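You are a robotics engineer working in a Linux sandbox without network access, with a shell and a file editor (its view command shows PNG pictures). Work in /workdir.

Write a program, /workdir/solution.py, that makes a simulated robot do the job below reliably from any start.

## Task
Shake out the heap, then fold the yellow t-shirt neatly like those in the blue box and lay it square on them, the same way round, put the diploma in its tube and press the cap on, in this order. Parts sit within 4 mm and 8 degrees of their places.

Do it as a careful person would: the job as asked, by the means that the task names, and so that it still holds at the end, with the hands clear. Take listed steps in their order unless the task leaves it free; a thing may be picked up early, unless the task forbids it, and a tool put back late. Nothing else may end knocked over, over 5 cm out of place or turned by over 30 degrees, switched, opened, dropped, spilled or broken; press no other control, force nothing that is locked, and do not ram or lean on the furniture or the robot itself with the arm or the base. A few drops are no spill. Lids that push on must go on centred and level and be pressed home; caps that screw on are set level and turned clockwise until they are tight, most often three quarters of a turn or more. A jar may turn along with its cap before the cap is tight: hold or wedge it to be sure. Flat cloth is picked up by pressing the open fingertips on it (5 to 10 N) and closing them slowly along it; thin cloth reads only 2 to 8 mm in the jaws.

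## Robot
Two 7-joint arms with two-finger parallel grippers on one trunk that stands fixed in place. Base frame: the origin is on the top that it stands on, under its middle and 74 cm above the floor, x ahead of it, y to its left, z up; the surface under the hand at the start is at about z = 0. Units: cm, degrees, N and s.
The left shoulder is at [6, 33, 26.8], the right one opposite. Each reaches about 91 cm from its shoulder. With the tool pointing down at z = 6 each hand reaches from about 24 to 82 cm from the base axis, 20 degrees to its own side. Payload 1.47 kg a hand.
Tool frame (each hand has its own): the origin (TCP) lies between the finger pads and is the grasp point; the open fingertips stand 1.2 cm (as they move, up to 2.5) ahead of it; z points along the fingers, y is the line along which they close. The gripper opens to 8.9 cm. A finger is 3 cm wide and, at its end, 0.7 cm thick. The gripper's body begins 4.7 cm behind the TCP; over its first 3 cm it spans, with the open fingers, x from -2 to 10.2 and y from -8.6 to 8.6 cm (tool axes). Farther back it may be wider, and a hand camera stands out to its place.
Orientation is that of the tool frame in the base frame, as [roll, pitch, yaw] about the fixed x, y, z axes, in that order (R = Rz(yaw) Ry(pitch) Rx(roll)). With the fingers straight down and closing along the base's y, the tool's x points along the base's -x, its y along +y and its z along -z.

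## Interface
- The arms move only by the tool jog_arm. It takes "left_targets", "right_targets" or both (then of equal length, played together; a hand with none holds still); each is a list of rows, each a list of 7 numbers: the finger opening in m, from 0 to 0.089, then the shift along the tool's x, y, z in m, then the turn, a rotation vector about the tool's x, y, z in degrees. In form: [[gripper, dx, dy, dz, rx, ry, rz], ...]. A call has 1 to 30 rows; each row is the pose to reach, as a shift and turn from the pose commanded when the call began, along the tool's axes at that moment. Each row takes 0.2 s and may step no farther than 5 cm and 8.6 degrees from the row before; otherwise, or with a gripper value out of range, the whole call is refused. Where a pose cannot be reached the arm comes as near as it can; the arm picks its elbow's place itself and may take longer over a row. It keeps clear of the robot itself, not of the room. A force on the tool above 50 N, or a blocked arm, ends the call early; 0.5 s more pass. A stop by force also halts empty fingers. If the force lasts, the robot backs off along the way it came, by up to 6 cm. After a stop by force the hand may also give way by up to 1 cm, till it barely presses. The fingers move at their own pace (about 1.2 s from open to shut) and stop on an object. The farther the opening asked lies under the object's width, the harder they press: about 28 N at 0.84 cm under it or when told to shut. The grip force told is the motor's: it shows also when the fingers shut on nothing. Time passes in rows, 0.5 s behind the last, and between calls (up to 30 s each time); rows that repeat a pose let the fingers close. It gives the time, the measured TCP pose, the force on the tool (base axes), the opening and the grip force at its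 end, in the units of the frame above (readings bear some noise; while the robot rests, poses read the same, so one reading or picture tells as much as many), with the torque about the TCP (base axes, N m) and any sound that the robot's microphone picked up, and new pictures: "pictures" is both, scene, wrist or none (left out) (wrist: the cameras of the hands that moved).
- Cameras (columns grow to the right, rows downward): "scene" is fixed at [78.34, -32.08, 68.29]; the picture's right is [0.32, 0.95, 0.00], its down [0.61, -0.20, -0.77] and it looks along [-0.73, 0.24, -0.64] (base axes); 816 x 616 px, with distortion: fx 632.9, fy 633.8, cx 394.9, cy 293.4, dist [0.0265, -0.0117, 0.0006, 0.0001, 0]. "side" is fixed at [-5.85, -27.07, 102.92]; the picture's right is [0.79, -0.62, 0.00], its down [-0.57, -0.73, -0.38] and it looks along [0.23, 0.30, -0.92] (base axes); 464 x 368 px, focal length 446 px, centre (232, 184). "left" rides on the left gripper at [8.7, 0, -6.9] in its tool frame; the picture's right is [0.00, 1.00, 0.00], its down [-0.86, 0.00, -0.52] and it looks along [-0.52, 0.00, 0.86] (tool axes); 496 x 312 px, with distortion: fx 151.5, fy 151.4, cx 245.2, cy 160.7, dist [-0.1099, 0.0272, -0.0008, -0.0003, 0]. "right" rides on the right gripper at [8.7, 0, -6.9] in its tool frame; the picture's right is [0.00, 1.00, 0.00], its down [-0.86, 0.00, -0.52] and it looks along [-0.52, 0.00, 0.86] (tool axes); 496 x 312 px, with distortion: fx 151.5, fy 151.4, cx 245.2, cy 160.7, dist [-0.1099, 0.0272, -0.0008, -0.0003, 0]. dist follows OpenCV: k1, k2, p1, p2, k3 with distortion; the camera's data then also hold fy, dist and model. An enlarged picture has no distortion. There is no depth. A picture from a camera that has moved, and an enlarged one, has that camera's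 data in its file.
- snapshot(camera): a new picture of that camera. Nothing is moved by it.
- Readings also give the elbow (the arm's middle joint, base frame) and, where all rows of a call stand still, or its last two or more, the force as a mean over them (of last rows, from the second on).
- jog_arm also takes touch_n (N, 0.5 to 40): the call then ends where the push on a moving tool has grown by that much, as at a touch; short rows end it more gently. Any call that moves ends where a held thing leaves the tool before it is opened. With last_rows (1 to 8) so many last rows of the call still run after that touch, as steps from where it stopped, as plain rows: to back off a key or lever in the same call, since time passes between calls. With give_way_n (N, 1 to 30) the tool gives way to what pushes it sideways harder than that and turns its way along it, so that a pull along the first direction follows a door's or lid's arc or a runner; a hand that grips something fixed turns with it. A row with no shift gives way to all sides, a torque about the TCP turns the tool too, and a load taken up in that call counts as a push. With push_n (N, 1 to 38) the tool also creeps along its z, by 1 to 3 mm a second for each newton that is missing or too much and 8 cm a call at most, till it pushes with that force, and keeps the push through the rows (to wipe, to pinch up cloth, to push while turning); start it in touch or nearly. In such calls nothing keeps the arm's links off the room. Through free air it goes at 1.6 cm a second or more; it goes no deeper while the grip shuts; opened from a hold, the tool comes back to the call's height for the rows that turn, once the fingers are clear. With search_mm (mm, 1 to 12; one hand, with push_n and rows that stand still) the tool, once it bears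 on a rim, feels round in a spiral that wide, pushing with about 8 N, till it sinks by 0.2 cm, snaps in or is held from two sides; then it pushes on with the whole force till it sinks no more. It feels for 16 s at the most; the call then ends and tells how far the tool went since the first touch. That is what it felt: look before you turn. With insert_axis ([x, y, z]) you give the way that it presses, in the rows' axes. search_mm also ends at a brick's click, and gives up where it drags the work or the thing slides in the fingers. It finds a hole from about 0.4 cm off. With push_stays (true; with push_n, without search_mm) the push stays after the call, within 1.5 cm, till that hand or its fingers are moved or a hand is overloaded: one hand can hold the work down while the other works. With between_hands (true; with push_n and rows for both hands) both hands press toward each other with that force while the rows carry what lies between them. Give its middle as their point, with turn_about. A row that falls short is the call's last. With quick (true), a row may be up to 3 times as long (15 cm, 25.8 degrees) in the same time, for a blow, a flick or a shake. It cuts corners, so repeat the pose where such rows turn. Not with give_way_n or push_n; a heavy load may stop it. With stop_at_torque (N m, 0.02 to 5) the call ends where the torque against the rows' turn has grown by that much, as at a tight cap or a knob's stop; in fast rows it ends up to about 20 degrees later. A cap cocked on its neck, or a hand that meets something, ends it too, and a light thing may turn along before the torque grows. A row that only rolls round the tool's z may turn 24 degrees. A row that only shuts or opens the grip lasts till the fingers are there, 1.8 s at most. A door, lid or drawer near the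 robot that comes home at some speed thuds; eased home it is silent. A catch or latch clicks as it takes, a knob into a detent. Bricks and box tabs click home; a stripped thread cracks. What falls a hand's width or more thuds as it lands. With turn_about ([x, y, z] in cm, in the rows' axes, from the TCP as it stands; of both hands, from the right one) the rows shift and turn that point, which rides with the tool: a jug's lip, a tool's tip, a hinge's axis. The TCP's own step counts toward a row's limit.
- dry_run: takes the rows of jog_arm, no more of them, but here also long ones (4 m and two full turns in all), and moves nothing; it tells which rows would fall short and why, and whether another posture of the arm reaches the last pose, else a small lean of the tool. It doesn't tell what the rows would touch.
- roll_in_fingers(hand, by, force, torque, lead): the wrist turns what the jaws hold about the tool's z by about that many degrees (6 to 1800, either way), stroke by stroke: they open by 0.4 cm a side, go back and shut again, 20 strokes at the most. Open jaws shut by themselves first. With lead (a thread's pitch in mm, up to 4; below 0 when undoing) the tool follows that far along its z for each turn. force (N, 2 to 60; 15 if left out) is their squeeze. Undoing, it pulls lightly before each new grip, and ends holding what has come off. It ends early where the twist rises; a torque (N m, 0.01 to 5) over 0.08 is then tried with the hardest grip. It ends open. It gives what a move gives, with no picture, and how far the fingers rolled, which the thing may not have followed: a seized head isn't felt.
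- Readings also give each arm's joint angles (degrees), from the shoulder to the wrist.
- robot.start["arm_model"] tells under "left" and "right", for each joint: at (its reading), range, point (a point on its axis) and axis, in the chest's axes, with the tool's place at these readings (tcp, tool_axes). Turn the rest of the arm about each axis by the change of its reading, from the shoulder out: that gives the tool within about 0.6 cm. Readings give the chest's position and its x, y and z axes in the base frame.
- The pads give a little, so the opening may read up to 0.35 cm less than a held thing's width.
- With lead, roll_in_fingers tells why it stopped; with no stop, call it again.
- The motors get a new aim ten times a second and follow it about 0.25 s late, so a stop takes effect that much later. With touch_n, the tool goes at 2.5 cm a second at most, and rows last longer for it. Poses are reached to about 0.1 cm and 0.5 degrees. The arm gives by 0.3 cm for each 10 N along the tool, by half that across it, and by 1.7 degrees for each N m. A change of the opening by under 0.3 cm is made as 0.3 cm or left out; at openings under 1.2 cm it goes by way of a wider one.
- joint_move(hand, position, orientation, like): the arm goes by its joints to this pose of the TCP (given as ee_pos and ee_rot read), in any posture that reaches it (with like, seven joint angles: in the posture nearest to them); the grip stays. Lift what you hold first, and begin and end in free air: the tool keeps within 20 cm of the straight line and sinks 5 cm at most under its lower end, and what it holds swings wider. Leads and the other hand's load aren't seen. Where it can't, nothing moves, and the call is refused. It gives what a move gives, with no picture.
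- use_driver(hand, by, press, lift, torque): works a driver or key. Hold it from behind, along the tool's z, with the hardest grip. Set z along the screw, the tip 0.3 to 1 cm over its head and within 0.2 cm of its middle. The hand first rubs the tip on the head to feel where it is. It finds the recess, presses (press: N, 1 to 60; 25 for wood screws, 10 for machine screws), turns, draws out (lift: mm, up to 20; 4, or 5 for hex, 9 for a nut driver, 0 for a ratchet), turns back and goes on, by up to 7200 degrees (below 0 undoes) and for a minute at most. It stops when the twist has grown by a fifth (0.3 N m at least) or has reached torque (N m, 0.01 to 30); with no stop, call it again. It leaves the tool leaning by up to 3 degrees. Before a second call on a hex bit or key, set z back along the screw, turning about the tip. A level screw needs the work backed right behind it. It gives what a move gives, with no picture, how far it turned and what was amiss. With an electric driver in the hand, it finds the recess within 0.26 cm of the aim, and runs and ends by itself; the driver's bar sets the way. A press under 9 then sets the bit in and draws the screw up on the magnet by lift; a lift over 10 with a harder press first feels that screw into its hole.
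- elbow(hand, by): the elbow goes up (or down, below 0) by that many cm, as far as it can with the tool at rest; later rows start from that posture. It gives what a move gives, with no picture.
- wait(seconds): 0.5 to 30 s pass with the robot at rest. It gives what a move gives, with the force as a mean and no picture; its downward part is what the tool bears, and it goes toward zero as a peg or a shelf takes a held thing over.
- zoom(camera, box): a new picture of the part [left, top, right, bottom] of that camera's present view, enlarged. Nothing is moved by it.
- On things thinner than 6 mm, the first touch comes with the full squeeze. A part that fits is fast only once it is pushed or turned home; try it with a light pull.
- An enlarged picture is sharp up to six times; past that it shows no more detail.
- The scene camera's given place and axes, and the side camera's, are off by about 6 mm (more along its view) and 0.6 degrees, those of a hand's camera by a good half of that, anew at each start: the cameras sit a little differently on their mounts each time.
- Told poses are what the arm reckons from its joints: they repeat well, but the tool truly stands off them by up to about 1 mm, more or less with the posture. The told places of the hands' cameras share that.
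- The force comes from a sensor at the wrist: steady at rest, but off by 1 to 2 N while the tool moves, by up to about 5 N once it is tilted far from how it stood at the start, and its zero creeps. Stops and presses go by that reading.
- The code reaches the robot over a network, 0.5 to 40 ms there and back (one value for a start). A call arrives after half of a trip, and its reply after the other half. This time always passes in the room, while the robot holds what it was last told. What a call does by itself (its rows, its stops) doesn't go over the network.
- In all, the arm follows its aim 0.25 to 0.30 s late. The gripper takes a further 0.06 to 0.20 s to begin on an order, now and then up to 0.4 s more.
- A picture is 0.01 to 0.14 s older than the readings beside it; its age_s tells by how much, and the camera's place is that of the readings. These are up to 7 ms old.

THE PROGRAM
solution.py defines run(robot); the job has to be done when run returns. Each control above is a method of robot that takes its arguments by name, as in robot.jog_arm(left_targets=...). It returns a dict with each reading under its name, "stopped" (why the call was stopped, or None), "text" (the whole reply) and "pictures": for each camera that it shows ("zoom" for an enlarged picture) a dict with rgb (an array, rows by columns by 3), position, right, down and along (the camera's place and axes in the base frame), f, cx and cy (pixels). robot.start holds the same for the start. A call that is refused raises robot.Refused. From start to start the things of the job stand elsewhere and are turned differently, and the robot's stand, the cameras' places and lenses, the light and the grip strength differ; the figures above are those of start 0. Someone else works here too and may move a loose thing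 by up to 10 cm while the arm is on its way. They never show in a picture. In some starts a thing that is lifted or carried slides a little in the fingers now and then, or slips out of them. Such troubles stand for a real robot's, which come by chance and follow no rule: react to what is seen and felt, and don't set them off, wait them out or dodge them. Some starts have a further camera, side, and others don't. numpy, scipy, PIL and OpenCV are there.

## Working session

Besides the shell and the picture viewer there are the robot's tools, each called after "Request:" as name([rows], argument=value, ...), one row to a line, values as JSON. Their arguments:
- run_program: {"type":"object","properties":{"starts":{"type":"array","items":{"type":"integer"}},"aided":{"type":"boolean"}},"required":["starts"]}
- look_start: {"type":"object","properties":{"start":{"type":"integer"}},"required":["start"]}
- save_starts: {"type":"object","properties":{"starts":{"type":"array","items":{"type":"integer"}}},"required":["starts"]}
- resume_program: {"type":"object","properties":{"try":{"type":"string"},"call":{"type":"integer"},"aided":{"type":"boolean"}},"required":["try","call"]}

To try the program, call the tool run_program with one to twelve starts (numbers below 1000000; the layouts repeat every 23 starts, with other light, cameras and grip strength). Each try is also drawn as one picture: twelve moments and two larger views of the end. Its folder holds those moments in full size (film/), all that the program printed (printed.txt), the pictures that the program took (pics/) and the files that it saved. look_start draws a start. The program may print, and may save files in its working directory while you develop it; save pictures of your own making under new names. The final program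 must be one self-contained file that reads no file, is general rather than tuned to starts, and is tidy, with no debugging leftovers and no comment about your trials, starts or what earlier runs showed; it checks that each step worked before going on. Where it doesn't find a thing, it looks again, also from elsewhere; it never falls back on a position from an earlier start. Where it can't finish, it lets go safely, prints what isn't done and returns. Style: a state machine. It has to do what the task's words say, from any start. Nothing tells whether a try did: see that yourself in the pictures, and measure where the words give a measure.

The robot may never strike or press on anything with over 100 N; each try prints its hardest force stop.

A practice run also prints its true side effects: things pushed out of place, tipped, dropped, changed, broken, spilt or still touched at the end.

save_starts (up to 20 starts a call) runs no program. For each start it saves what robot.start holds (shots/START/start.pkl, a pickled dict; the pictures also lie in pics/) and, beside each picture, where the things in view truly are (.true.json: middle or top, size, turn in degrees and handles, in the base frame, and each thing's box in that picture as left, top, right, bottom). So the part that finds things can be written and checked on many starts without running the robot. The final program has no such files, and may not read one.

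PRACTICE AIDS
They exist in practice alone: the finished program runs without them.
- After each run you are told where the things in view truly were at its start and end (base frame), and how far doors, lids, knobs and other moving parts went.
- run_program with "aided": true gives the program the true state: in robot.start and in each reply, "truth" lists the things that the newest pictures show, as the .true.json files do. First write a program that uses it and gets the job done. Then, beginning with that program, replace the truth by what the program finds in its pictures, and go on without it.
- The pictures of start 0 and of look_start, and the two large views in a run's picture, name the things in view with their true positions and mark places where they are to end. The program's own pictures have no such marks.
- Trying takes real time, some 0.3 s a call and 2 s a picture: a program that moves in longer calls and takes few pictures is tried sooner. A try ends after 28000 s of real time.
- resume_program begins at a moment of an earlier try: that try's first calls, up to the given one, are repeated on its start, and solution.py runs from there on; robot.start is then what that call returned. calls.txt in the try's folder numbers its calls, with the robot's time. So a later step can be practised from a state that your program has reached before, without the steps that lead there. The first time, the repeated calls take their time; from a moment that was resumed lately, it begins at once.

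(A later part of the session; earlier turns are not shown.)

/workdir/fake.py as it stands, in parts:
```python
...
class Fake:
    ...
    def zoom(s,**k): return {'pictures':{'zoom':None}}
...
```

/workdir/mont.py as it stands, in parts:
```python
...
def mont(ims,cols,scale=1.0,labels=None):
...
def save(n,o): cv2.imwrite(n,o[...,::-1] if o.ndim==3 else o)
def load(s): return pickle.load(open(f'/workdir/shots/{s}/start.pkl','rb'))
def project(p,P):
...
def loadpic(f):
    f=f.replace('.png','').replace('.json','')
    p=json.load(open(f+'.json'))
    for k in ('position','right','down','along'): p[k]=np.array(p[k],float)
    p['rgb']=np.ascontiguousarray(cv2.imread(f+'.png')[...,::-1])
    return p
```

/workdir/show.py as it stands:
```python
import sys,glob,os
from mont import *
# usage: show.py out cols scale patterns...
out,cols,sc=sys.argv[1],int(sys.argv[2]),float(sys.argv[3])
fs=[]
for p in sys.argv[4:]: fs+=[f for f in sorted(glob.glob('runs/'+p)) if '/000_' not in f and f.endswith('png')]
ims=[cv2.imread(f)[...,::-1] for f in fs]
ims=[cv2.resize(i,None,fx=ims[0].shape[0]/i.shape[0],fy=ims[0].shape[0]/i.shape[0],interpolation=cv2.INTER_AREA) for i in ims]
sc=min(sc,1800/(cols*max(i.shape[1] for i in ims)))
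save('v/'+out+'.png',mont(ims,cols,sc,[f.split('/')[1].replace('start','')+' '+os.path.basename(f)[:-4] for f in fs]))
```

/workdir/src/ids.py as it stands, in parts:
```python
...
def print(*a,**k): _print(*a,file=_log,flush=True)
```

```bash
cd /workdir && python show.py out 7 1 '012_start5/dbg*' '012_start6/dbg*' '012_start12/dbg*' '012_start13/dbg*' '012_start16/dbg*'; cat runs/012_start13/log.txt | cut -c1-260 | head -90
```

```text
VAR 13 {'shoulder': 13.5, 'hem_spare': 0.5, 'sleeve': 29, 'side_open': 3.5, 'hands': 2, 'out': 90, 'bite': 2, 'lead': 6, 'tilt': 30}
[3.2|4] survey l:[44.0,22.0,28.0] [-30,0,0] F[0.0,0.1,-0.3] w8.88   
[7.6|9] survey r:[30.0,-20.0,32.0] [30,0,0] F[0.0,0.1,-0.1] w8.88   
[10.1|13] look r:[24.0,-10.0,40.3] [90,0,-15] F[0.4,0.0,-0.2] w8.88 <0 3.3>  
   truth 0.2 11.1 [[25.1,-12.4,0.2],[17.9,-13.3,0.1],[12.2,-3.0,0.1],[22.7,-20.5,0.1]] [8.8,-10.6,0.5] [[24.2,-22.8,0.4],[27.3,-18.0,0.4],[12.4,-1.1,0.8],[7.3,-8.4,0.2]]
[13.1|18] look r:[28.5,-19.4,32.6] [20,-21,-8] F[0.6,-0.3,0.3] w8.88 <0 3.3>  
   truth 0.2 11.1 [[25.1,-12.4,0.2],[17.9,-13.3,0.1],[12.2,-3.0,0.1],[22.7,-20.5,0.1]] [8.8,-10.6,0.5] [[24.2,-22.8,0.4],[27.3,-18.0,0.4],[12.4,-1.1,0.8],[7.3,-8.4,0.2]]
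[18.4|29] look r:[-20.1,-16.5,30.7] [150,19,-11] F[-0.1,0.0,-0.3] w8.88 <0 3.3>  
   truth 0.2 11.1 [[25.1,-12.4,0.2],[17.9,-13.3,0.1],[12.2,-3.0,0.1],[22.7,-20.5,0.1]] [8.8,-10.6,0.5] [[24.2,-22.8,0.4],[27.3,-18.0,0.4],[12.4,-1.1,0.8],[7.3,-8.4,0.2]]
   site Frame(origin=array([ 16.4236191 , -22.31851653,   0.        ]), angle=75) Frame(origin=array([-25.38815573, -15.58854364,   0.        ]), angle=np.float64(104.7274748418476)) [16.77482145 20.73368887] dict_values([array([ 40.81564153, -10.28422619,  16
[20.1|35] look r:[-20.1,-16.4,30.7] [150,19,-11] F[0.0,-0.1,-0.8] w8.88 <0 2.6>  
[23.4|39] look r:[24.1,-9.9,40.1] [90,0,-15] F[0.2,-0.3,0.0] w8.88   
   truth 0.2 11.1 [[25.1,-12.4,0.2],[17.9,-13.3,0.1],[12.2,-3.0,0.1],[22.7,-20.5,0.1]] [8.8,-10.6,0.5] [[24.2,-22.8,0.4],[27.3,-18.0,0.4],[12.4,-1.1,0.8],[7.3,-8.4,0.2]]
   SHOW heap 287 down
[25.9|44] pinch r:[24.0,-9.9,40.1] [90,0,-15] F[0.6,-0.1,-0.3] w8.88 <0 2.7>  
[29.2|56] pinch l:[12.2,-4.0,0.8] [4,16,1] F[-0.2,0.0,-0.2] w3.96 r:[23.0,-20.4,0.8] [30,14,8] F[-0.9,-0.1,1.4] w4.00   
[35.3|135] pinch l:[12.3,-4.2,0.7] [4,16,1] F[0.0,0.0,6.5] w0.40 r:[23.1,-20.3,0.8] [30,14,8] F[-0.6,0.8,5.9] w0.44   
[37.9|170] hold_up l:[29.3,2.3,37.7] [-44,0,0] F[0.2,-0.2,-0.8] w0.36 r:[24.1,-17.2,37.7] [-18,0,0] F[0.0,0.1,-0.4] w0.40   
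[42.5|216] hold_up l:[31.6,10.9,38.0] [-44,0,0] F[-0.3,-1.7,-0.3] w0.36 r:[21.8,-25.9,37.9] [-18,0,0] F[0.3,1.5,-0.3] w0.40 <0 2.9> stopped in row 10 (right hand): touch 
[45.4|246] shake l:[31.3,10.0,38.0] [-44,0,0] F[0.1,-0.7,-0.2] w0.36 r:[22.0,-25.0,37.9] [-18,0,0] F[0.3,0.3,-0.2] w0.40   
[49.1|287] drag_down l:[18.3,11.5,9.4] [-44,16,0] F[0.0,0.3,-0.7] w0.36 r:[10.4,-17.5,9.4] [-18,14,7] F[-0.4,0.1,0.2] w0.40 <0 3.3>  
[50.8|306] drag_down l:[18.3,11.5,9.4] [-44,16,0] F[0.1,0.2,-0.6] w3.96 r:[10.4,-17.5,9.4] [-18,15,7] F[0.0,0.5,0.2] w4.00   
[52.1|309] look r:[10.4,-17.5,9.4] [-18,15,7] F[-0.1,0.2,0.2] w4.00 <0 2.6>  
[56.5|313] look l:[44.0,21.9,28.0] [-30,0,0] F[0.1,-0.4,-0.4] w3.96 r:[23.9,-9.9,40.2] [90,0,-15] F[0.9,0.6,0.1] w8.88   
   truth 0.54 4.5 [[27.9,-23.5,0.3],[34.1,5.1,0.2],[17.9,16.2,1.2],[9.6,-22.3,1.1]] [18.1,-5.2,0.2] [[28.2,-24.3,0.9],[34.4,4.9,1.2],[13.3,17.0,0.8],[6.2,-21.0,0.6]]
   SHOW hem 0.25 753 down
[60.3|324] pinch l:[32.8,3.5,0.8] [-56,-9,13] F[-0.1,-0.1,0.5] w3.96 r:[26.9,-22.6,0.4] [38,0,-1] F[0.3,0.0,0.8] w4.00 <0 2.3>  
[66.4|382] pinch l:[33.0,3.3,0.7] [-56,-9,14] F[-0.4,-0.3,6.8] w0.48 r:[27.1,-22.5,0.3] [38,0,0] F[0.0,0.1,5.9] w0.40   
[69.3|412] hold_up l:[29.8,4.6,43.8] [-58,0,0] F[0.0,-0.3,-0.4] w0.44 r:[23.3,-19.5,43.7] [28,0,0] F[0.4,0.2,0.2] w0.40   
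[70.8|425] hold_up l:[30.2,6.0,43.9] [-58,0,0] F[-0.1,-2.2,-0.3] w0.44 r:[22.8,-20.9,43.8] [28,0,0] F[0.8,1.9,0.1] w0.40 <0 3.3> stopped in row 3 (right hand): touch 
[72.2|436] shake l:[30.0,5.0,43.8] [-58,0,0] F[0.2,-0.5,0.0] w0.44 r:[23.1,-20.0,43.9] [28,0,0] F[0.3,0.2,-0.3] w0.40   
[77.2|475] drag_down l:[17.8,9.4,8.4] [-58,8,-14] F[0.1,-0.5,-0.3] w0.44 r:[10.9,-15.6,8.5] [28,14,8] F[0.3,0.7,0.3] w0.40 <0 3.0>  
[78.7|488] drag_down l:[17.8,9.4,8.4] [-58,8,-14] F[0.2,-0.3,-0.3] w3.93 r:[10.9,-15.6,8.4] [28,14,8] F[-0.3,0.2,-0.4] w4.00   
[83.0|495] look l:[44.0,21.9,27.9] [-30,0,0] F[0.0,-0.3,0.2] w3.93 r:[24.0,-10.2,40.2] [90,0,-15] F[0.4,-0.1,-0.4] w8.84 <0 3.1>  
   truth 0.59 5.3 [[16.8,-16.9,0.9],[20.7,8.8,1.4],[29.1,13.7,0.1],[23.5,-26.7,1.4]] [33.7,-4.9,0.2] [[23.7,-27.3,1.6],[29.9,15.5,0.8],[14.5,14.0,0.9],[5.9,-15.9,0.4]]
   SHOW top 0.56 850 down
[89.5|506] pinch l:[37.0,7.5,17.2] [-59,0,0] F[0.3,-0.2,0.2] w3.93 r:[25.8,-19.0,20.7] [-60,0,-4] F[0.2,0.0,-0.2] w3.96 <0 2.3>  
[92.4|516] pinch l:[34.2,1.7,0.9] [-71,-5,15] F[0.0,-0.2,1.0] w3.96 r:[26.5,-22.5,0.4] [-120,0,0] F[0.4,-0.1,0.2] w3.96   
[94.5|541] pinch l:[34.3,1.6,0.8] [-71,-5,15] F[-0.7,-0.4,6.0] w0.40 r:[26.6,-22.4,0.3] [-120,0,0] F[-0.3,0.1,5.8] w0.36   
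[97.1|575] hold_up l:[29.6,4.0,41.6] [-68,0,0] F[0.2,-0.4,-0.7] w0.40 r:[23.5,-18.8,41.7] [-118,0,0] F[0.3,-0.5,-0.2] w0.36   
[98.8|590] hold_up l:[30.1,5.8,42.0] [-68,0,0] F[-0.2,-1.7,-0.1] w0.40 r:[23.1,-20.7,41.9] [-118,0,0] F[0.8,1.4,-0.3] w0.36 <0 3.3> stopped in row 4 (right hand): touch 
   truth 0.17 44.1 [[19.5,-19.5,8.5],[21.6,6.0,6.8],[32.8,12.8,31.7],[20.8,-24.5,41.4]] [30.1,-1.6,39.9] [[22.2,-24.6,40.4],[33.4,14.8,31.9],[32.7,14.8,31.7],[18.6,-24.6,41.5]]
[104.9|662] spread l:[3.3,-20.7,39.0] [21,2,9] F[0.6,-0.2,-0.3] w0.36 r:[28.7,-27.6,39.2] [-28,3,10] F[-0.1,0.1,0.2] w0.33 <0 2.8>  
[110.6|713] spread l:[12.9,15.4,1.8] [21,21,-5] F[0.4,-0.4,-0.2] w0.36 r:[38.2,8.7,1.5] [-28,0,15] F[-0.8,-0.1,-0.2] w0.33   
[111.9|725] spread l:[12.8,15.4,1.8] [21,21,-5] F[0.2,0.2,-0.8] w2.96 r:[38.2,8.6,1.5] [-28,0,15] F[0.1,-0.2,0.2] w3.04   
[114.0|741] spread l:[13.2,16.7,5.9] [22,20,-9] F[0.3,0.1,-0.9] w2.96 r:[38.8,10.0,6.0] [-28,6,24] F[-0.6,0.2,0.2] w3.04   
[122.3|802] look l:[44.0,21.9,28.5] [-30,8,14] F[0.2,0.3,0.1] w2.96 r:[23.9,-9.9,40.1] [90,0,-15] F[0.9,-0.2,-0.1] w8.88 <2 1.8>  
   truth 0.82 3.9 [[30.7,-23.7,1.0],[2.3,-19.4,0.8],[4.3,4.8,3.1],[43.0,7.0,0.9]] [19.1,13.9,0.2] [[31.7,-23.9,0.9],[43.6,7.1,1.2],[12.0,16.7,2.3],[1.8,-19.4,1.7]]
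   SHOW side 0.64 1198 down
[130.2|855] pinch l:[41.5,3.3,0.4] [80,0,0] F[0.4,-0.3,0.3] w3.48 r:[31.7,-21.7,0.8] [80,-3,-16] F[0.7,-0.2,0.1] w3.52 <1 2.8>  
[132.8|881] pinch l:[41.5,3.2,0.3] [80,0,0] F[-0.9,0.0,5.8] w0.29 r:[31.8,-21.6,0.7] [80,-3,-16] F[-0.2,0.7,5.1] w0.23   
[136.6|920] fold_over l:[22.3,6.6,0.9] [80,-10,1] F[1.0,-0.5,1.4] w0.29 r:[20.2,-19.9,1.4] [80,-14,21] F[0.0,-0.3,1.5] w0.23   
   truth 0.63 3.9 [[19.4,-21.3,3.1],[3.2,-19.7,0.7],[4.7,4.5,2.7],[22.9,9.8,2.4]] [19.9,13.7,0.2] [[24.2,-23.3,1.0],[32.7,11.4,2.8],[11.3,15.7,3.1],[2.6,-19.7,1.6]]
[137.9|936] fold_over r:[20.2,-19.8,1.4] [80,-14,21] F[0.3,-0.2,1.1] w2.52 l:[22.2,6.7,0.7] [80,-10,1] F[0.8,-0.2,0.8] w2.44   
[139.4|947] fold_over l:[20.8,6.8,5.0] [80,-14,2] F[0.6,-0.4,0.3] w2.48 r:[18.7,-19.5,5.3] [80,-4,19] F[-0.1,0.1,0.6] w2.52   
[142.4|966] look l:[44.0,22.1,28.1] [30,0,0] F[0.4,-0.1,0.1] w2.48 r:[24.0,-9.9,40.1] [90,0,-15] F[0.5,0.1,0.1] w8.88 <0 3.1>  
   truth 0.64 3.9 [[19.1,-21.6,2.5],[3.1,-19.7,0.7],[4.7,4.5,2.7],[22.3,10.5,1.8]] [19.8,13.7,0.2] [[24.8,-23.2,0.3],[33.1,11.5,2.4],[11.2,15.7,3.1],[2.5,-19.7,1.6]]
   SHOW side 2.30 937 down
[146.8|996] pinch l:[5.7,9.4,14.6] [80,21,-29] F[0.6,0.1,-1.2] w3.48 r:[3.4,-17.8,13.3] [87,0,16] F[0.5,-0.1,0.4] w3.48 <0 2.2>  
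[148.0|1005] pinch r:[3.4,-17.8,13.3] [88,1,16] F[-0.1,0.1,0.4] w3.48   
[149.5|1014] pinch l:[5.8,9.4,1.1] [88,16,-1] F[0.3,-0.3,1.7] w3.45 r:[3.3,-17.9,0.9] [65,7,15] F[-0.1,0.0,0.3] w3.48   
[155.7|1059] pinch l:[5.6,9.4,0.5] [88,16,-1] F[1.1,1.6,5.9] w0.23 r:[3.3,-17.8,0.7] [65,7,14] F[1.2,-0.7,6.4] w0.36   
[159.3|1086] fold_over l:[16.0,7.7,1.2] [80,34,-6] F[0.3,0.3,-1.1] w0.23 r:[12.1,-19.4,1.2] [80,34,-6] F[-0.3,0.7,0.5] w0.33   
   truth 0.5 6.0 [[18.5,-21.5,2.5],[10.5,-20.5,1.0],[14.1,4.0,3.6],[22.2,10.4,1.7]] [19.7,13.7,0.2] [[24.1,-23.5,0.4],[33.0,11.5,2.4],[14.2,16.6,1.6],[8.8,-20.2,1.8]]
[160.5|1098] fold_over r:[12.1,-19.5,1.2] [80,34,-6] F[0.2,0.0,1.8] w2.56 l:[16.0,7.7,1.2] [80,34,-6] F[-0.3,0.3,0.6] w2.52   
[161.8|1106] fold_over l:[17.6,7.5,5.3] [80,25,-4] F[0.6,0.2,-1.2] w2.52 r:[13.5,-19.6,5.2] [80,25,-4] F[0.2,0.6,-0.2] w2.52   
[164.8|1109] look l:[44.0,21.9,28.1] [30,0,0] F[0.4,0.0,0.1] w2.52 r:[24.1,-10.1,40.2] [90,0,-15] F[0.6,-0.1,-0.2] w8.88 <0 3.2>  
   truth 0.52 4.2 [[18.5,-21.5,2.5],[11.5,-21.0,1.3],[13.1,3.9,3.8],[22.3,10.4,1.7]] [19.8,13.7,0.2] [[24.2,-23.5,0.4],[33.0,11.5,2.4],[14.2,16.9,1.3],[9.1,-20.6,1.5]]
   SHOW strip 20.8x38.0 752 down
[172.8|1126] pinch l:[20.9,-21.5,0.7] [-12,0,0] F[0.4,-0.1,0.2] w5.04 r:[10.2,-19.3,1.7] [153,-32,16] F[0.0,-0.6,1.5] w5.01 <4 1.1>  
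[178.9|1187] pinch l:[21.1,-21.5,0.6] [-11,0,0] F[0.9,1.2,6.1] w0.44 r:[10.6,-19.2,1.2] [153,-32,16] F[0.1,1.0,7.8] w0.64   
[183.8|1228] fold_over l:[26.5,6.1,2.9] [-2,19,34] F[-0.3,0.4,0.4] w0.40 r:[15.9,8.1,2.6] [168,-2,29] F[0.0,-0.2,1.9] w0.44   
   truth 0.3 5.2 [[25.2,7.4,5.2],[19.0,9.2,2.0],[12.2,3.4,2.3],[22.1,8.7,1.4]] [20.2,12.7,0.2] [[29.5,-6.5,1.9],[33.1,9.4,2.3],[14.6,15.6,1.3],[7.4,-2.6,2.8]]
[185.0|1243] fold_over r:[16.0,8.0,2.5] [168,-2,29] F[-0.1,0.0,1.0] w2.52 l:[26.5,6.1,3.0] [-2,19,34] F[-0.1,0.5,0.0] w2.48   
[186.3|1251] fold_over l:[26.9,7.6,7.2] [-12,14,31] F[0.0,0.5,-0.2] w2.48 r:[16.1,9.6,6.7] [168,-4,18] F[0.5,-0.2,0.6] w2.52   
[190.6|1260] look l:[44.0,21.9,28.1] [-30,0,0] F[0.4,-0.1,-0.1] w2.48 r:[21.3,-0.2,31.2] [90,0,-15] F[1.1,-0.2,0.1] w8.88 <0 3.0>  
   truth 0.31 5.1 [[24.8,9.3,3.5],[19.0,10.0,0.6],[12.2,3.1,2.5],[22.1,8.9,1.0]] [20.2,12.7,0.2] [[29.4,-6.8,1.6],[33.0,9.4,2.4],[14.6,15.7,1.3],[7.4,-3.0,2.4]]
   SHOW packet 21.5x20.4 422 down
[195.5|1272] pinch r:[11.8,6.4,0.9] [76,4,16] F[1.8,0.0,6.8] w6.08 <1 2.7>  
[198.9|1307] pinch r:[12.0,6.5,1.4] [76,4,16] F[1.5,-0.7,8.4] w1.00   
   truth 0.29 5.1 [[23.3,10.2,3.4],[17.2,10.7,0.6],[11.4,4.0,2.2],[20.6,9.7,1.0]] [18.5,13.2,0.2] [[28.1,-5.9,1.7],[31.5,10.5,2.5],[12.7,15.9,1.5],[6.6,-1.5,2.2]]
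[201.7|1335] stack r:[19.5,4.1,22.8] [75,0,0] F[0.9,-0.5,-0.5] w0.92   
   truth 0.13 24.9 [[23.5,13.7,5.1],[21.1,9.9,19.2],[18.9,1.4,22.6],[23.2,11.5,6.9]] [13.6,11.2,12.5] [[12.8,-2.1,21.7],[26.1,-2.7,4.1],[25.6,12.5,5.1],[13.0,11.7,16.4]]
[207.0|1386] stack r:[-25.3,-15.7,30.4] [105,9,-35] F[1.2,-0.1,-0.4] w0.88   
[208.9|1407] stack r:[-25.3,-15.7,30.4] [105,9,-35] F[1.1,0.0,-0.5] w0.88   
[210.8|1427] stack r:[-41.7,-19.9,25.7] [105,0,0] F[0.8,-0.3,-0.2] w0.88   
   truth 0.2 27.7 [[-40.9,-11.9,3.5],[-43.8,-14.5,22.2],[-40.9,-22.5,25.3],[-24.3,-12.8,5.3]] [-46.2,-16.7,12.9] [[-43.1,-28.8,24.1],[-22.6,-16.0,5.4],[-25.1,-11.8,5.1],[-49.0,-16.7,16.8]]
[216.3|1486] stack r:[-17.2,-13.5,6.1] [104,29,8] F[-2.2,-0.8,3.7] w0.88   
   truth 0.22 11.5 [[-39.7,-9.1,5.2],[-21.7,-8.3,6.5],[-17.1,-16.2,5.8],[-24.1,-12.7,5.0]] [-30.7,-10.1,7.3] [[-32.3,-22.8,6.3],[-15.2,-20.3,7.9],[-17.2,-7.0,5.1],[-39.5,-8.6,4.3]]
[217.9|1504] stack r:[-17.2,-13.6,6.1] [104,29,8] F[0.2,0.2,-0.1] w3.96   
```

View /workdir/v/out.png

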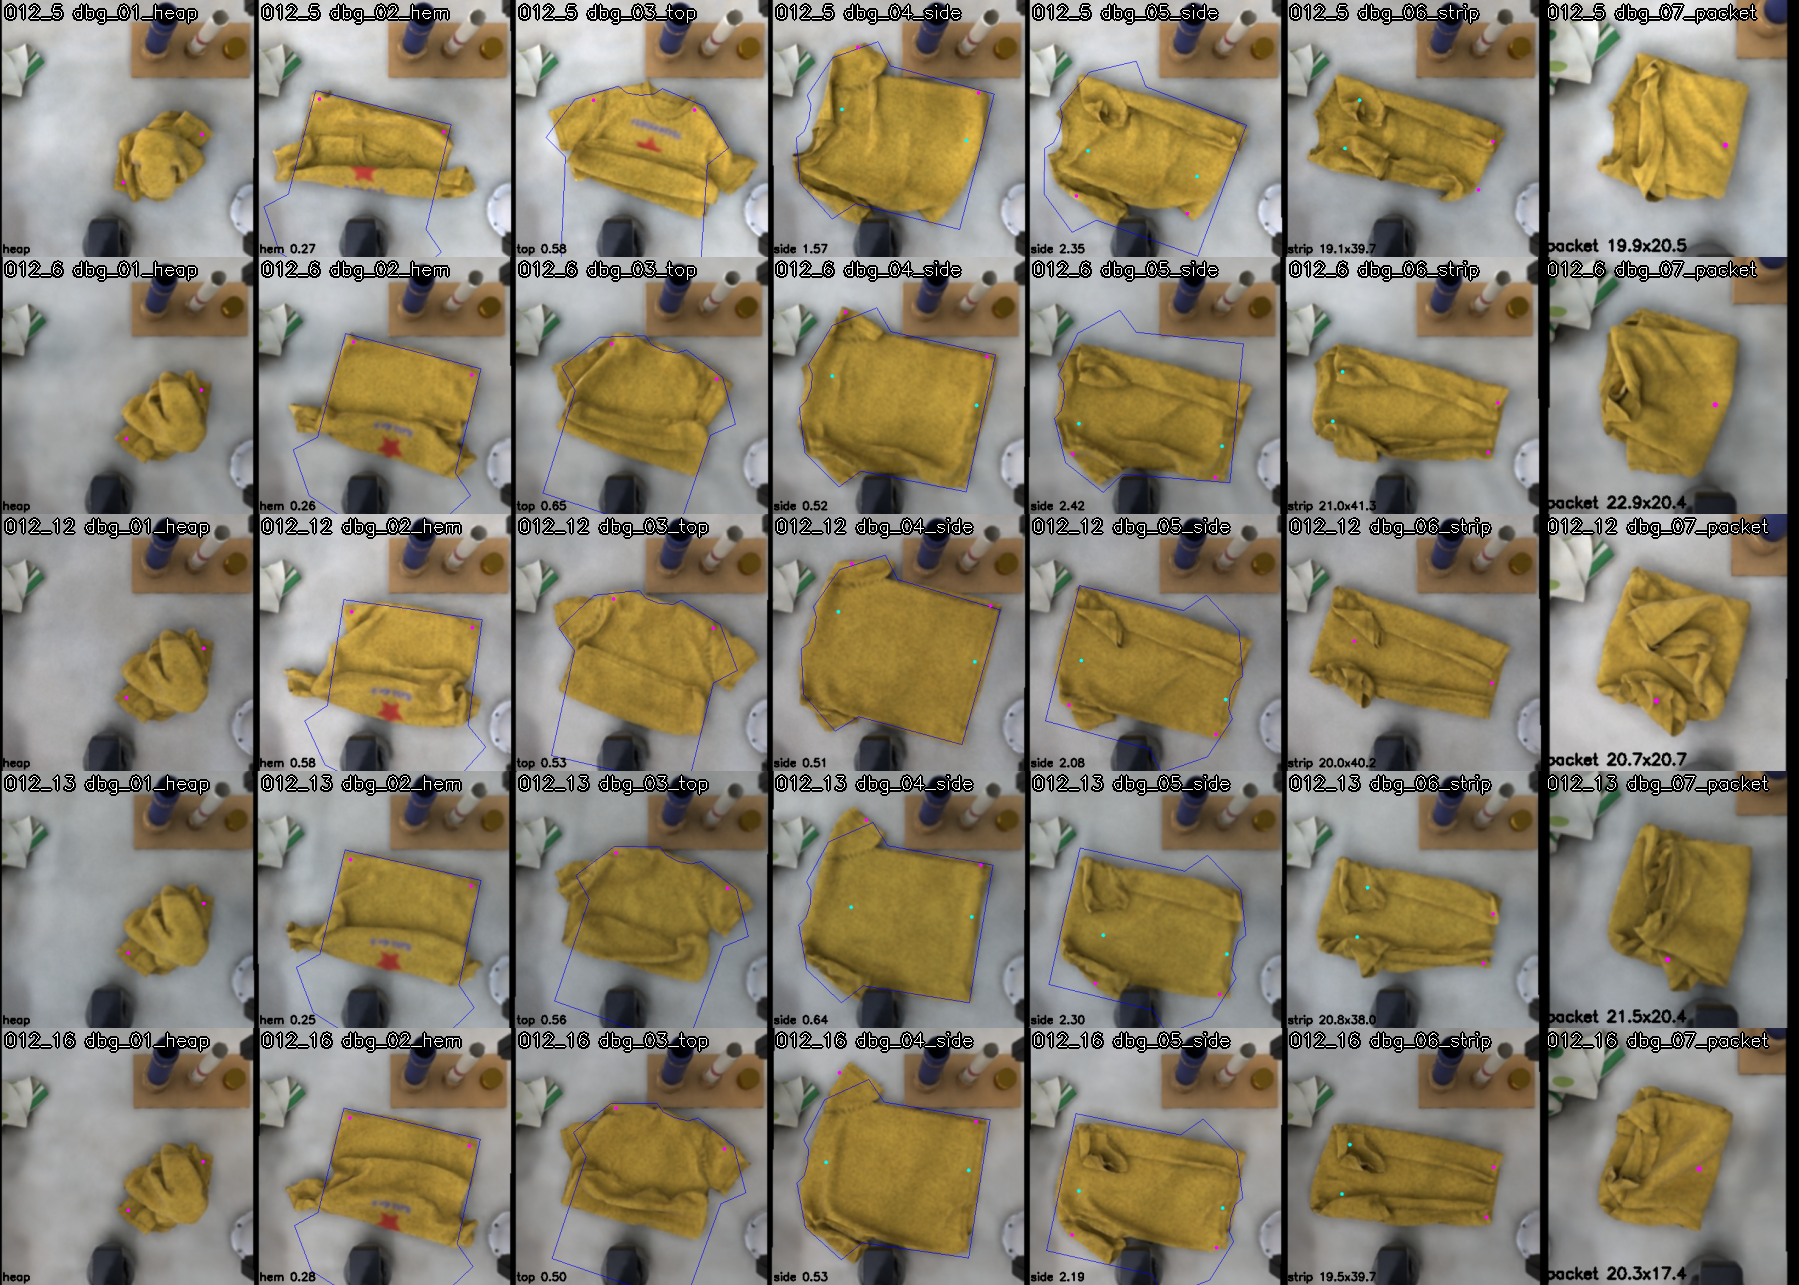

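```bash
cd /workdir && ls runs/012_start13/pics | grep png | tr '\n' ' '; cat mont.py | head -50; python - <<'F'
import json
for t in json.load(open('/workdir/shots/0/pics/000_scene.true.json')) if __import__('os').path.exists('/workdir/shots/0/pics/000_scene.true.json') else []:
    print(t)
F
ls shots/0 shots/0/pics
```

```text
000_left.png 000_right.png 000_scene.png 000_side.png 005_right.png 006_zoom.png 009_right.png 010_zoom.png 013_right.png 014_zoom.png 017_right.png 018_zoom.png 034_right.png 035_zoom.png 048_right.png 049_zoom.png 057_scene.png 058_right.png 067_right.png 068_zoom.png 073_scene.png 074_right.png 078_right.png 079_zoom.png 087_scene.png 088_right.png 092_right.png 093_zoom.png 099_scene.png 100_right.png 104_right.png 105_zoom.png 109_scene.png 110_right.png 112_scene.png 113_right.png 117_scene.png 118_right.png 120_scene.png 121_right.png 125_right.png 126_zoom.png 127_scene.png 128_right.png import sys,pickle,numpy as np,cv2
def mont(ims,cols,scale=1.0,labels=None):
    ims=[cv2.resize(i,None,fx=scale,fy=scale,interpolation=cv2.INTER_AREA if scale<1 else cv2.INTER_CUBIC) for i in ims]
    h=max(i.shape[0] for i in ims);w=max(i.shape[1] for i in ims)
    rows=(len(ims)+cols-1)//cols
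    o=np.zeros((rows*h,cols*w,3),np.uint8)
    for k,i in enumerate(ims):
        if i.ndim==2: i=np.dstack([i]*3)
        i=i.copy()
        if labels: 
            cv2.putText(i,str(labels[k]),(4,18),0,0.6,(0,0,0),3);cv2.putText(i,str(labels[k]),(4,18),0,0.6,(255,255,255),1)
        o[k//cols*h:k//cols*h+i.shape[0],k%cols*w:k%cols*w+i.shape[1]]=i
    return o
def save(n,o): cv2.imwrite(n,o[...,::-1] if o.ndim==3 else o)
def load(s): return pickle.load(open(f'/workdir/shots/{s}/start.pkl','rb'))
def project(p,P):
    P=np.asarray(P,float)-p['position']
    x=P@p['right'];y=P@p['down'];z=P@p['along']
    z=np.where(z<1e-3,1e-3,z)
    x=x/z;y=y/z
    if p.get('dist') is not None:
        k1,k2,p1,p2,k3=p['dist'];r=x*x+y*y
        g=1+k1*r+k2*r*r+k3*r**3
        x,y=x*g+2*p1*x*y+p2*(r+2*x*x),y*g+p1*(r+2*y*y)+2*p2*x*y
    return np.stack([x*p['f']+p['cx'],y*p.get('fy',p['f'])+p['cy']],-1)
def ortho(p,x0=-55,x1=60,y0=-50,y1=55,s=8,z=0,grid=True):
    xs=np.arange(x1,x0,-1/s);ys=np.arange(y1,y0,-1/s)
    X,Y=np.meshgrid(xs,ys,indexing='ij')
    uv=project(p,np.stack([X,Y,X*0+z],-1)).astype(np.float32)
    o=cv2.remap(p['rgb'],uv[...,0],uv[...,1],cv2.INTER_CUBIC)
    if grid:
        for x in range(-100,100,10):
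            for y in range(-100,100,10):
                c=(int((y1-y)*s),int((x1-x)*s))
                cv2.drawMarker(o,c,(255,0,255),cv2.MARKER_CROSS,7)
            cv2.putText(o,str(x),(2,int((x1-x)*s)+4),0,0.4,(255,0,255),1)
            cv2.putText(o,str(x),(int((y1-x)*s)-8,12),0,0.4,(255,0,255),1)
    return o
import json
def loadpic(f):
    f=f.replace('.png','').replace('.json','')
    p=json.load(open(f+'.json'))
    for k in ('position','right','down','along'): p[k]=np.array(p[k],float)
    p['rgb']=np.ascontiguousarray(cv2.imread(f+'.png')[...,::-1])
    return p
time_s
things
shots/0:
pics
start.pkl

shots/0/pics:
000_left.json
000_left.png
000_left.true.json
000_right.json
000_right.png
000_right.true.json
000_scene.json
000_scene.png
000_scene.true.json
000_side.json
000_side.png
000_side.true.json
```

```bash
cd /workdir && python - <<'F'
import json
for c in('scene','side'):
  for t in json.load(open(f'/workdir/shots/0/pics/000_{c}.true.json'))['things']:
    if c=='side' or 'shirt' in t['name']: print(str(t)[:900])
F
python show.py out 3 1 '012_start13/pics/073_scene*' '012_start13/pics/087_scene*' '012_start13/pics/099_scene*' '012_start12/pics/*_scene.png' ; python - <<'F'
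import cv2,glob,numpy as np
from mont import *
fs=sorted(glob.glob('runs/012_start13/pics/*_scene.png'))[2:5]+sorted(glob.glob('runs/012_start12/pics/*_scene.png'))[1:4]
save('v/out.png',mont([cv2.imread(f)[...,::-1] for f in fs],3,0.73,[f[5:] for f in fs]))
F
```

```text
{'name': 'yellow t-shirt', 'centre': [17.8, -11.0, 3.2], 'corners': [[22.5, -22.7, 0.8], [27.6, -15.4, 0.2], [10.7, -1.0, 0.4], [7.7, -5.9, 0.4]], 'top_z': 11.1, 'own_corners': [[9.9, -11.5, 0.2], [17.1, -10.6, 0.1], [22.7, -20.8, 0.1], [12.3, -3.3, 0.1]], 'lies_open': 0.2, 'neck': [26.2, -13.2, 0.5], 'box': [332, 299, 465, 427]}
{'name': 'yellow t-shirt', 'centre': [17.8, -11.0, 3.2], 'corners': [[22.5, -22.7, 0.8], [27.6, -15.4, 0.2], [10.7, -1.0, 0.4], [7.7, -5.9, 0.4]], 'top_z': 11.1, 'own_corners': [[9.9, -11.5, 0.2], [17.1, -10.6, 0.1], [22.7, -20.8, 0.1], [12.3, -3.3, 0.1]], 'lies_open': 0.2, 'neck': [26.2, -13.2, 0.5], 'box': [216, 206, 316, 282]}
{'name': 'rolled diploma', 'centre': [41.0, -18.4, 8.0], 'size': [2.7, 2.7, 14.8], 'yaw': 0.0, 'tilt': 0, 'foot_top_z': [0.6, 15.4], 'box': [356, 181, 383, 211]}
{'name': 'gold tube cap', 'centre': [41.0, -26.9, 1.6], 'size': [4.4, 4.4, 1.9], 'yaw': 0.0, 'tilt': 0, 'foot_top_z': [0.6, 2.5], 'box': [374, 225, 396, 245]}
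{'name': 'blue diploma tube', 'centre': [41.0, -9.9, 8.5], 'size': [4.2, 4.2, 15.7], 'yaw': 0.0, 'tilt': 0, 'foot_top_z': [0.6, 16.3], 'box': [329, 149, 359, 186]}
{'name': 'diploma board', 'centre': [41.0, -17.9, 2.3], 'size': [12.0, 26.0, 4.6], 'yaw': 0.0, 'tilt': 0, 'foot_top_z': [0.0, 4.6], 'box': [303, 157, 413, 265]}
```

View /workdir/v/out.png

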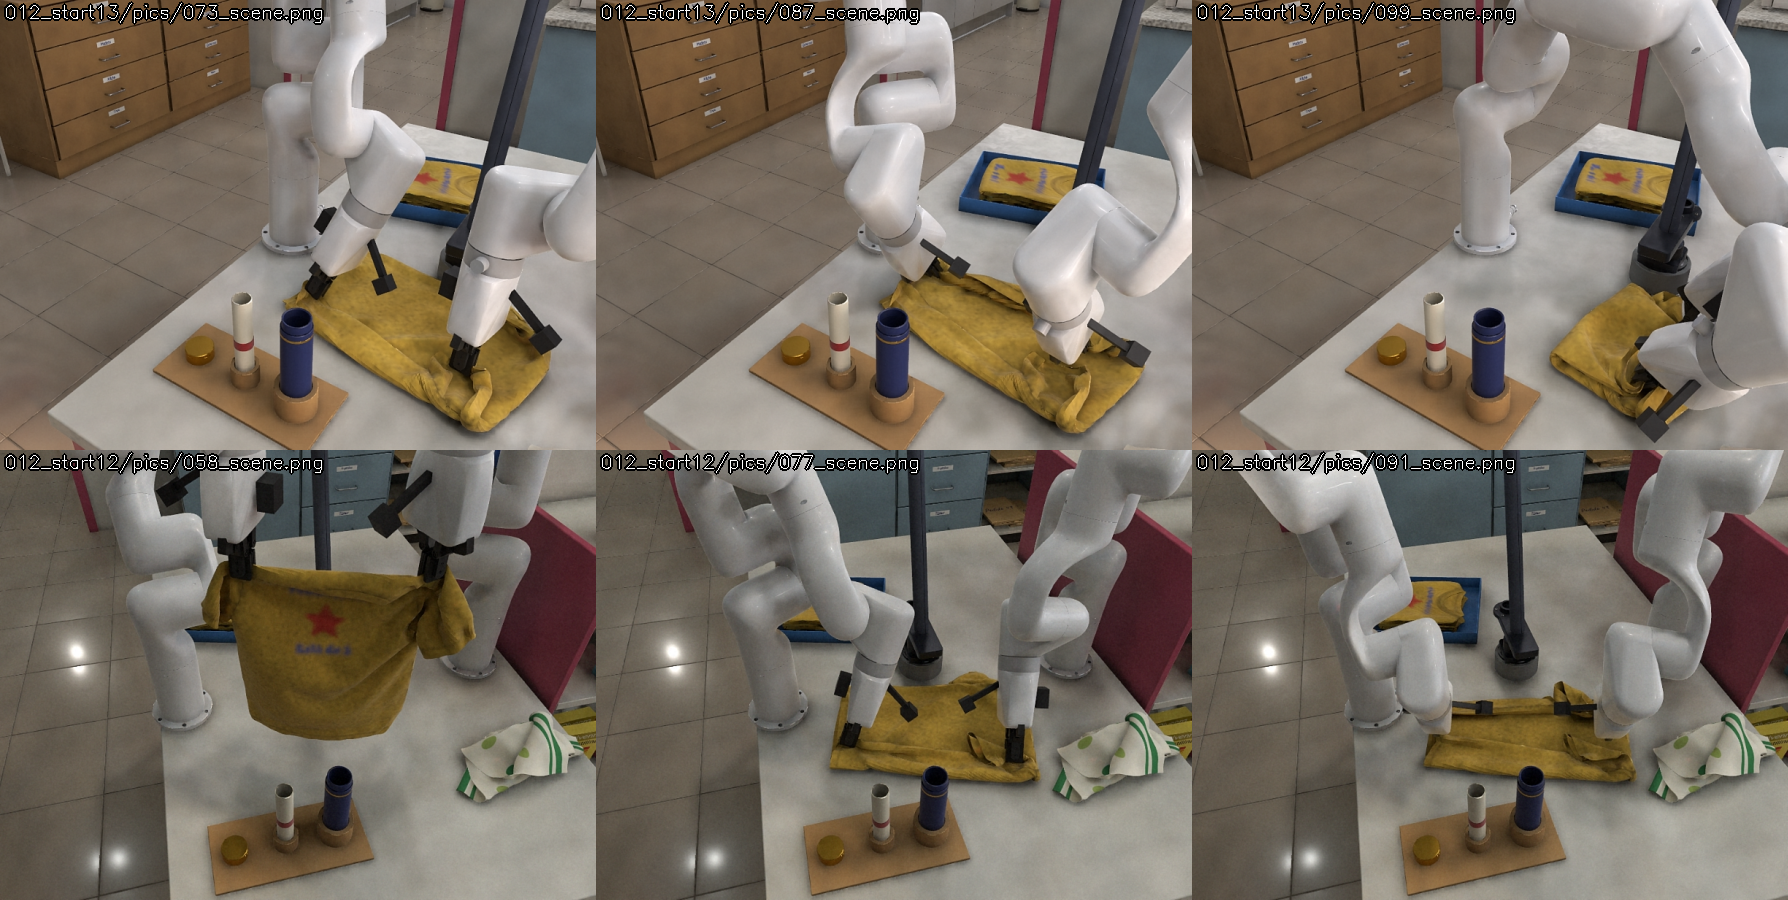

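```bash
cd /workdir && cat > fr.py <<'F'
# ortho view in a frame: fr(pic, origin, angle, a0,a1,u0,u1,s,z)
from mont import *
def fr(p,o,ang,a0,a1,u0,u1,s=14,z=.5,step=5):
    up=np.array([np.cos(np.radians(ang)),np.sin(np.radians(ang)),0]);ac=np.array([up[1],-up[0],0])
    U,A=np.meshgrid(np.arange(u1,u0,-1/s),np.arange(a0,a1,1/s),indexing='ij')
    P=np.r_[o[:2],z]+U[...,None]*up+A[...,None]*ac
    uv=project(p,P).astype(np.float32);im=cv2.remap(p['rgb'],uv[...,0],uv[...,1],cv2.INTER_CUBIC)
    for a in range(-50,50,step):
        for u in range(-50,50,step):
            cv2.drawMarker(im,(int((a-a0)*s),int((u1-u)*s)),(255,0,255),cv2.MARKER_CROSS,9 if a%10==0 and u%10==0 else 4)
    return im
F
python - <<'F'
from fr import *
import glob
Z=lambda k,i:loadpic(sorted(glob.glob(f'runs/012_start{k}/pics/*zoom.png'))[i])
ims=[fr(Z(12,6),np.array([15.2,-22.6]),74,-27,27,-3,44,11),fr(Z(16,6),np.array([16.6,-22.]),80,-27,27,-3,44,11),fr(Z(13,6),np.array([16.5,-22.6]),81,-27,27,-3,44,11)]
ims+=[fr(Z(k,5),np.array([-3,4.]),-14,-27,27,-3,44,11) for k in(12,16,13)]
save('v/out.png',mont(ims,3))
F
```

```text
(no output)
```

View /workdir/v/out.png

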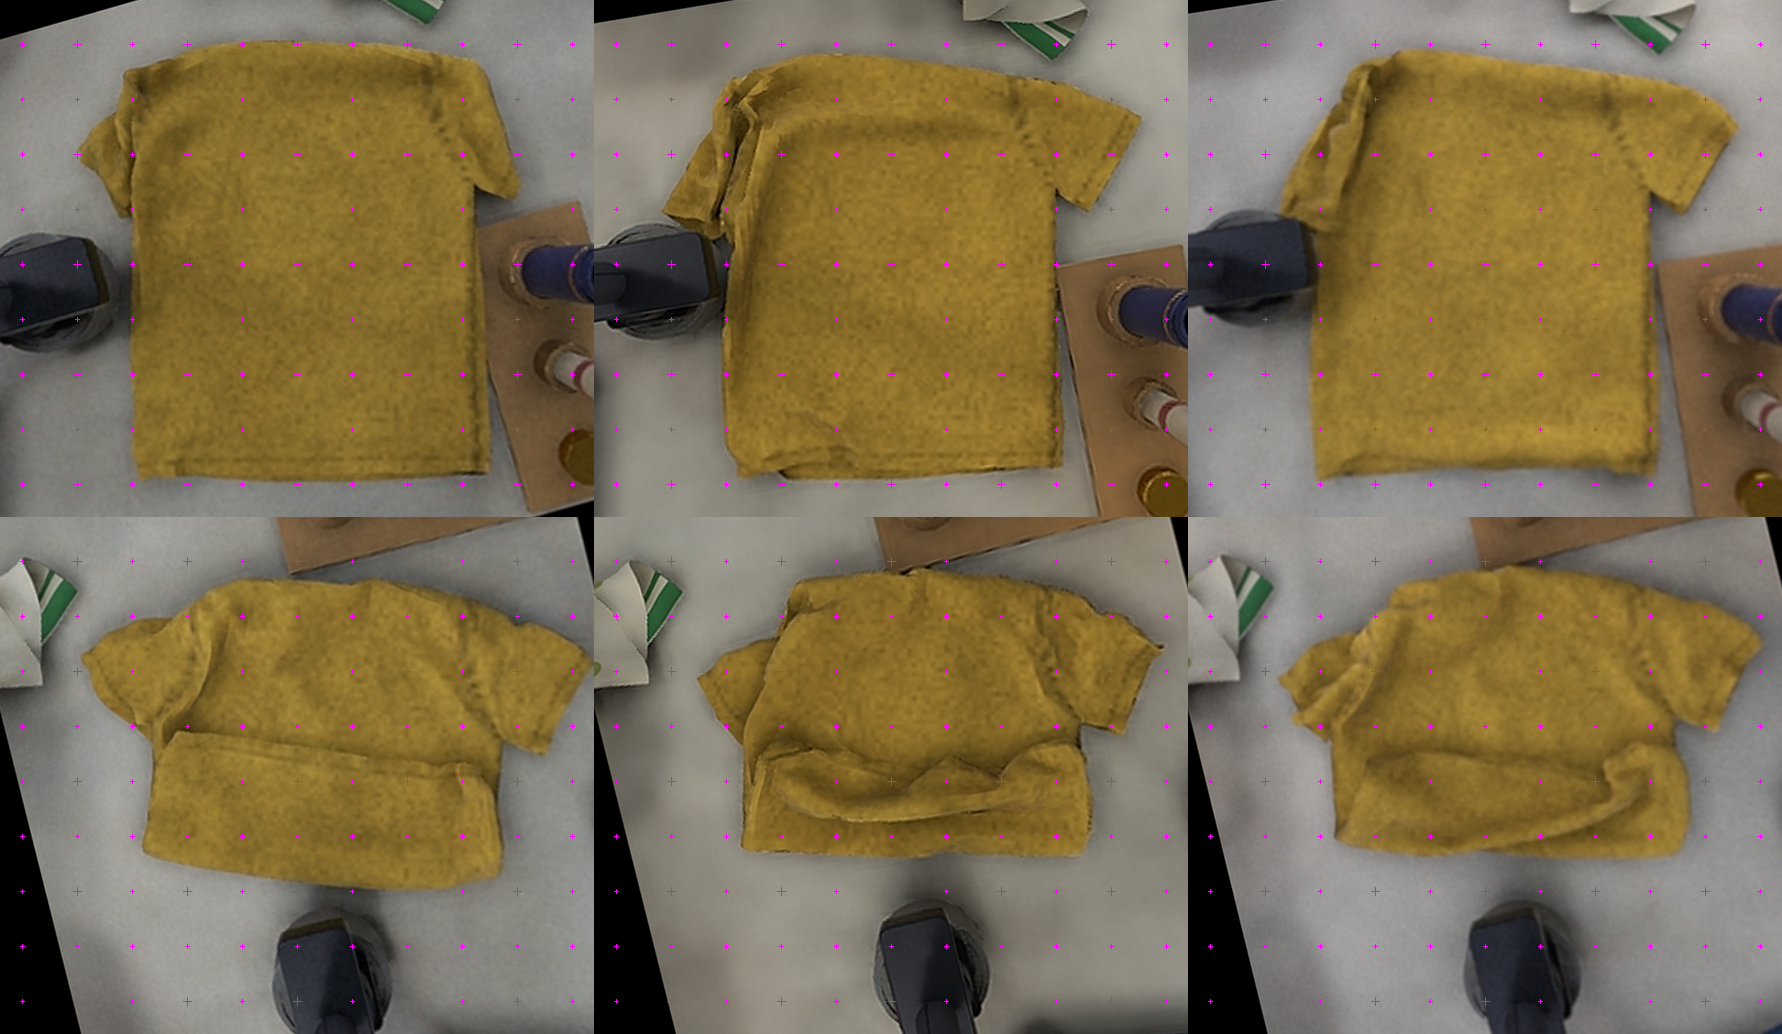

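```bash
cd /workdir && python - <<'F'
import json,glob
seen=set()
for f in sorted(glob.glob('/workdir/shots/*/pics/*.true.json')):
  for t in json.load(open(f))['things']:
    if t['name'] not in('yellow t-shirt',) and ('shirt' in t['name'] or 'box' in t['name'] or 'pile' in t['name']):
        k=(t['name'],str(t.get('size')))
        if k not in seen: seen.add(k);print(f[15:],str(t)[:400])
F
python - <<'F'
from fr import *
import glob,re
ims=[]
for k in(13,12,6):
    m=re.findall(r'Frame\(origin=array\(\[(.*?)\]\), angle=np.float64\((.*?)\)',open(f'runs/012_start{k}/log.txt').read())[0]
    p=loadpic(sorted(glob.glob(f'runs/012_start{k}/pics/*zoom.png'))[2])
    ims.append(fr(p,np.array(eval(m[0])),float(m[1]),-15,15,-17,17,20,z=4.0))
save('v/out.png',mont(ims,3))
F
```

```text
Traceback (most recent call last):
  File "<stdin>", line 7, in <module>
  File "<string>", line 1
    16.4236191 , -22.31851653,   0.        ]), angle=75) Frame(origin=array([-25.38815573, -15.58854364,   0.        
                                           ^
SyntaxError: unmatched ']'
```

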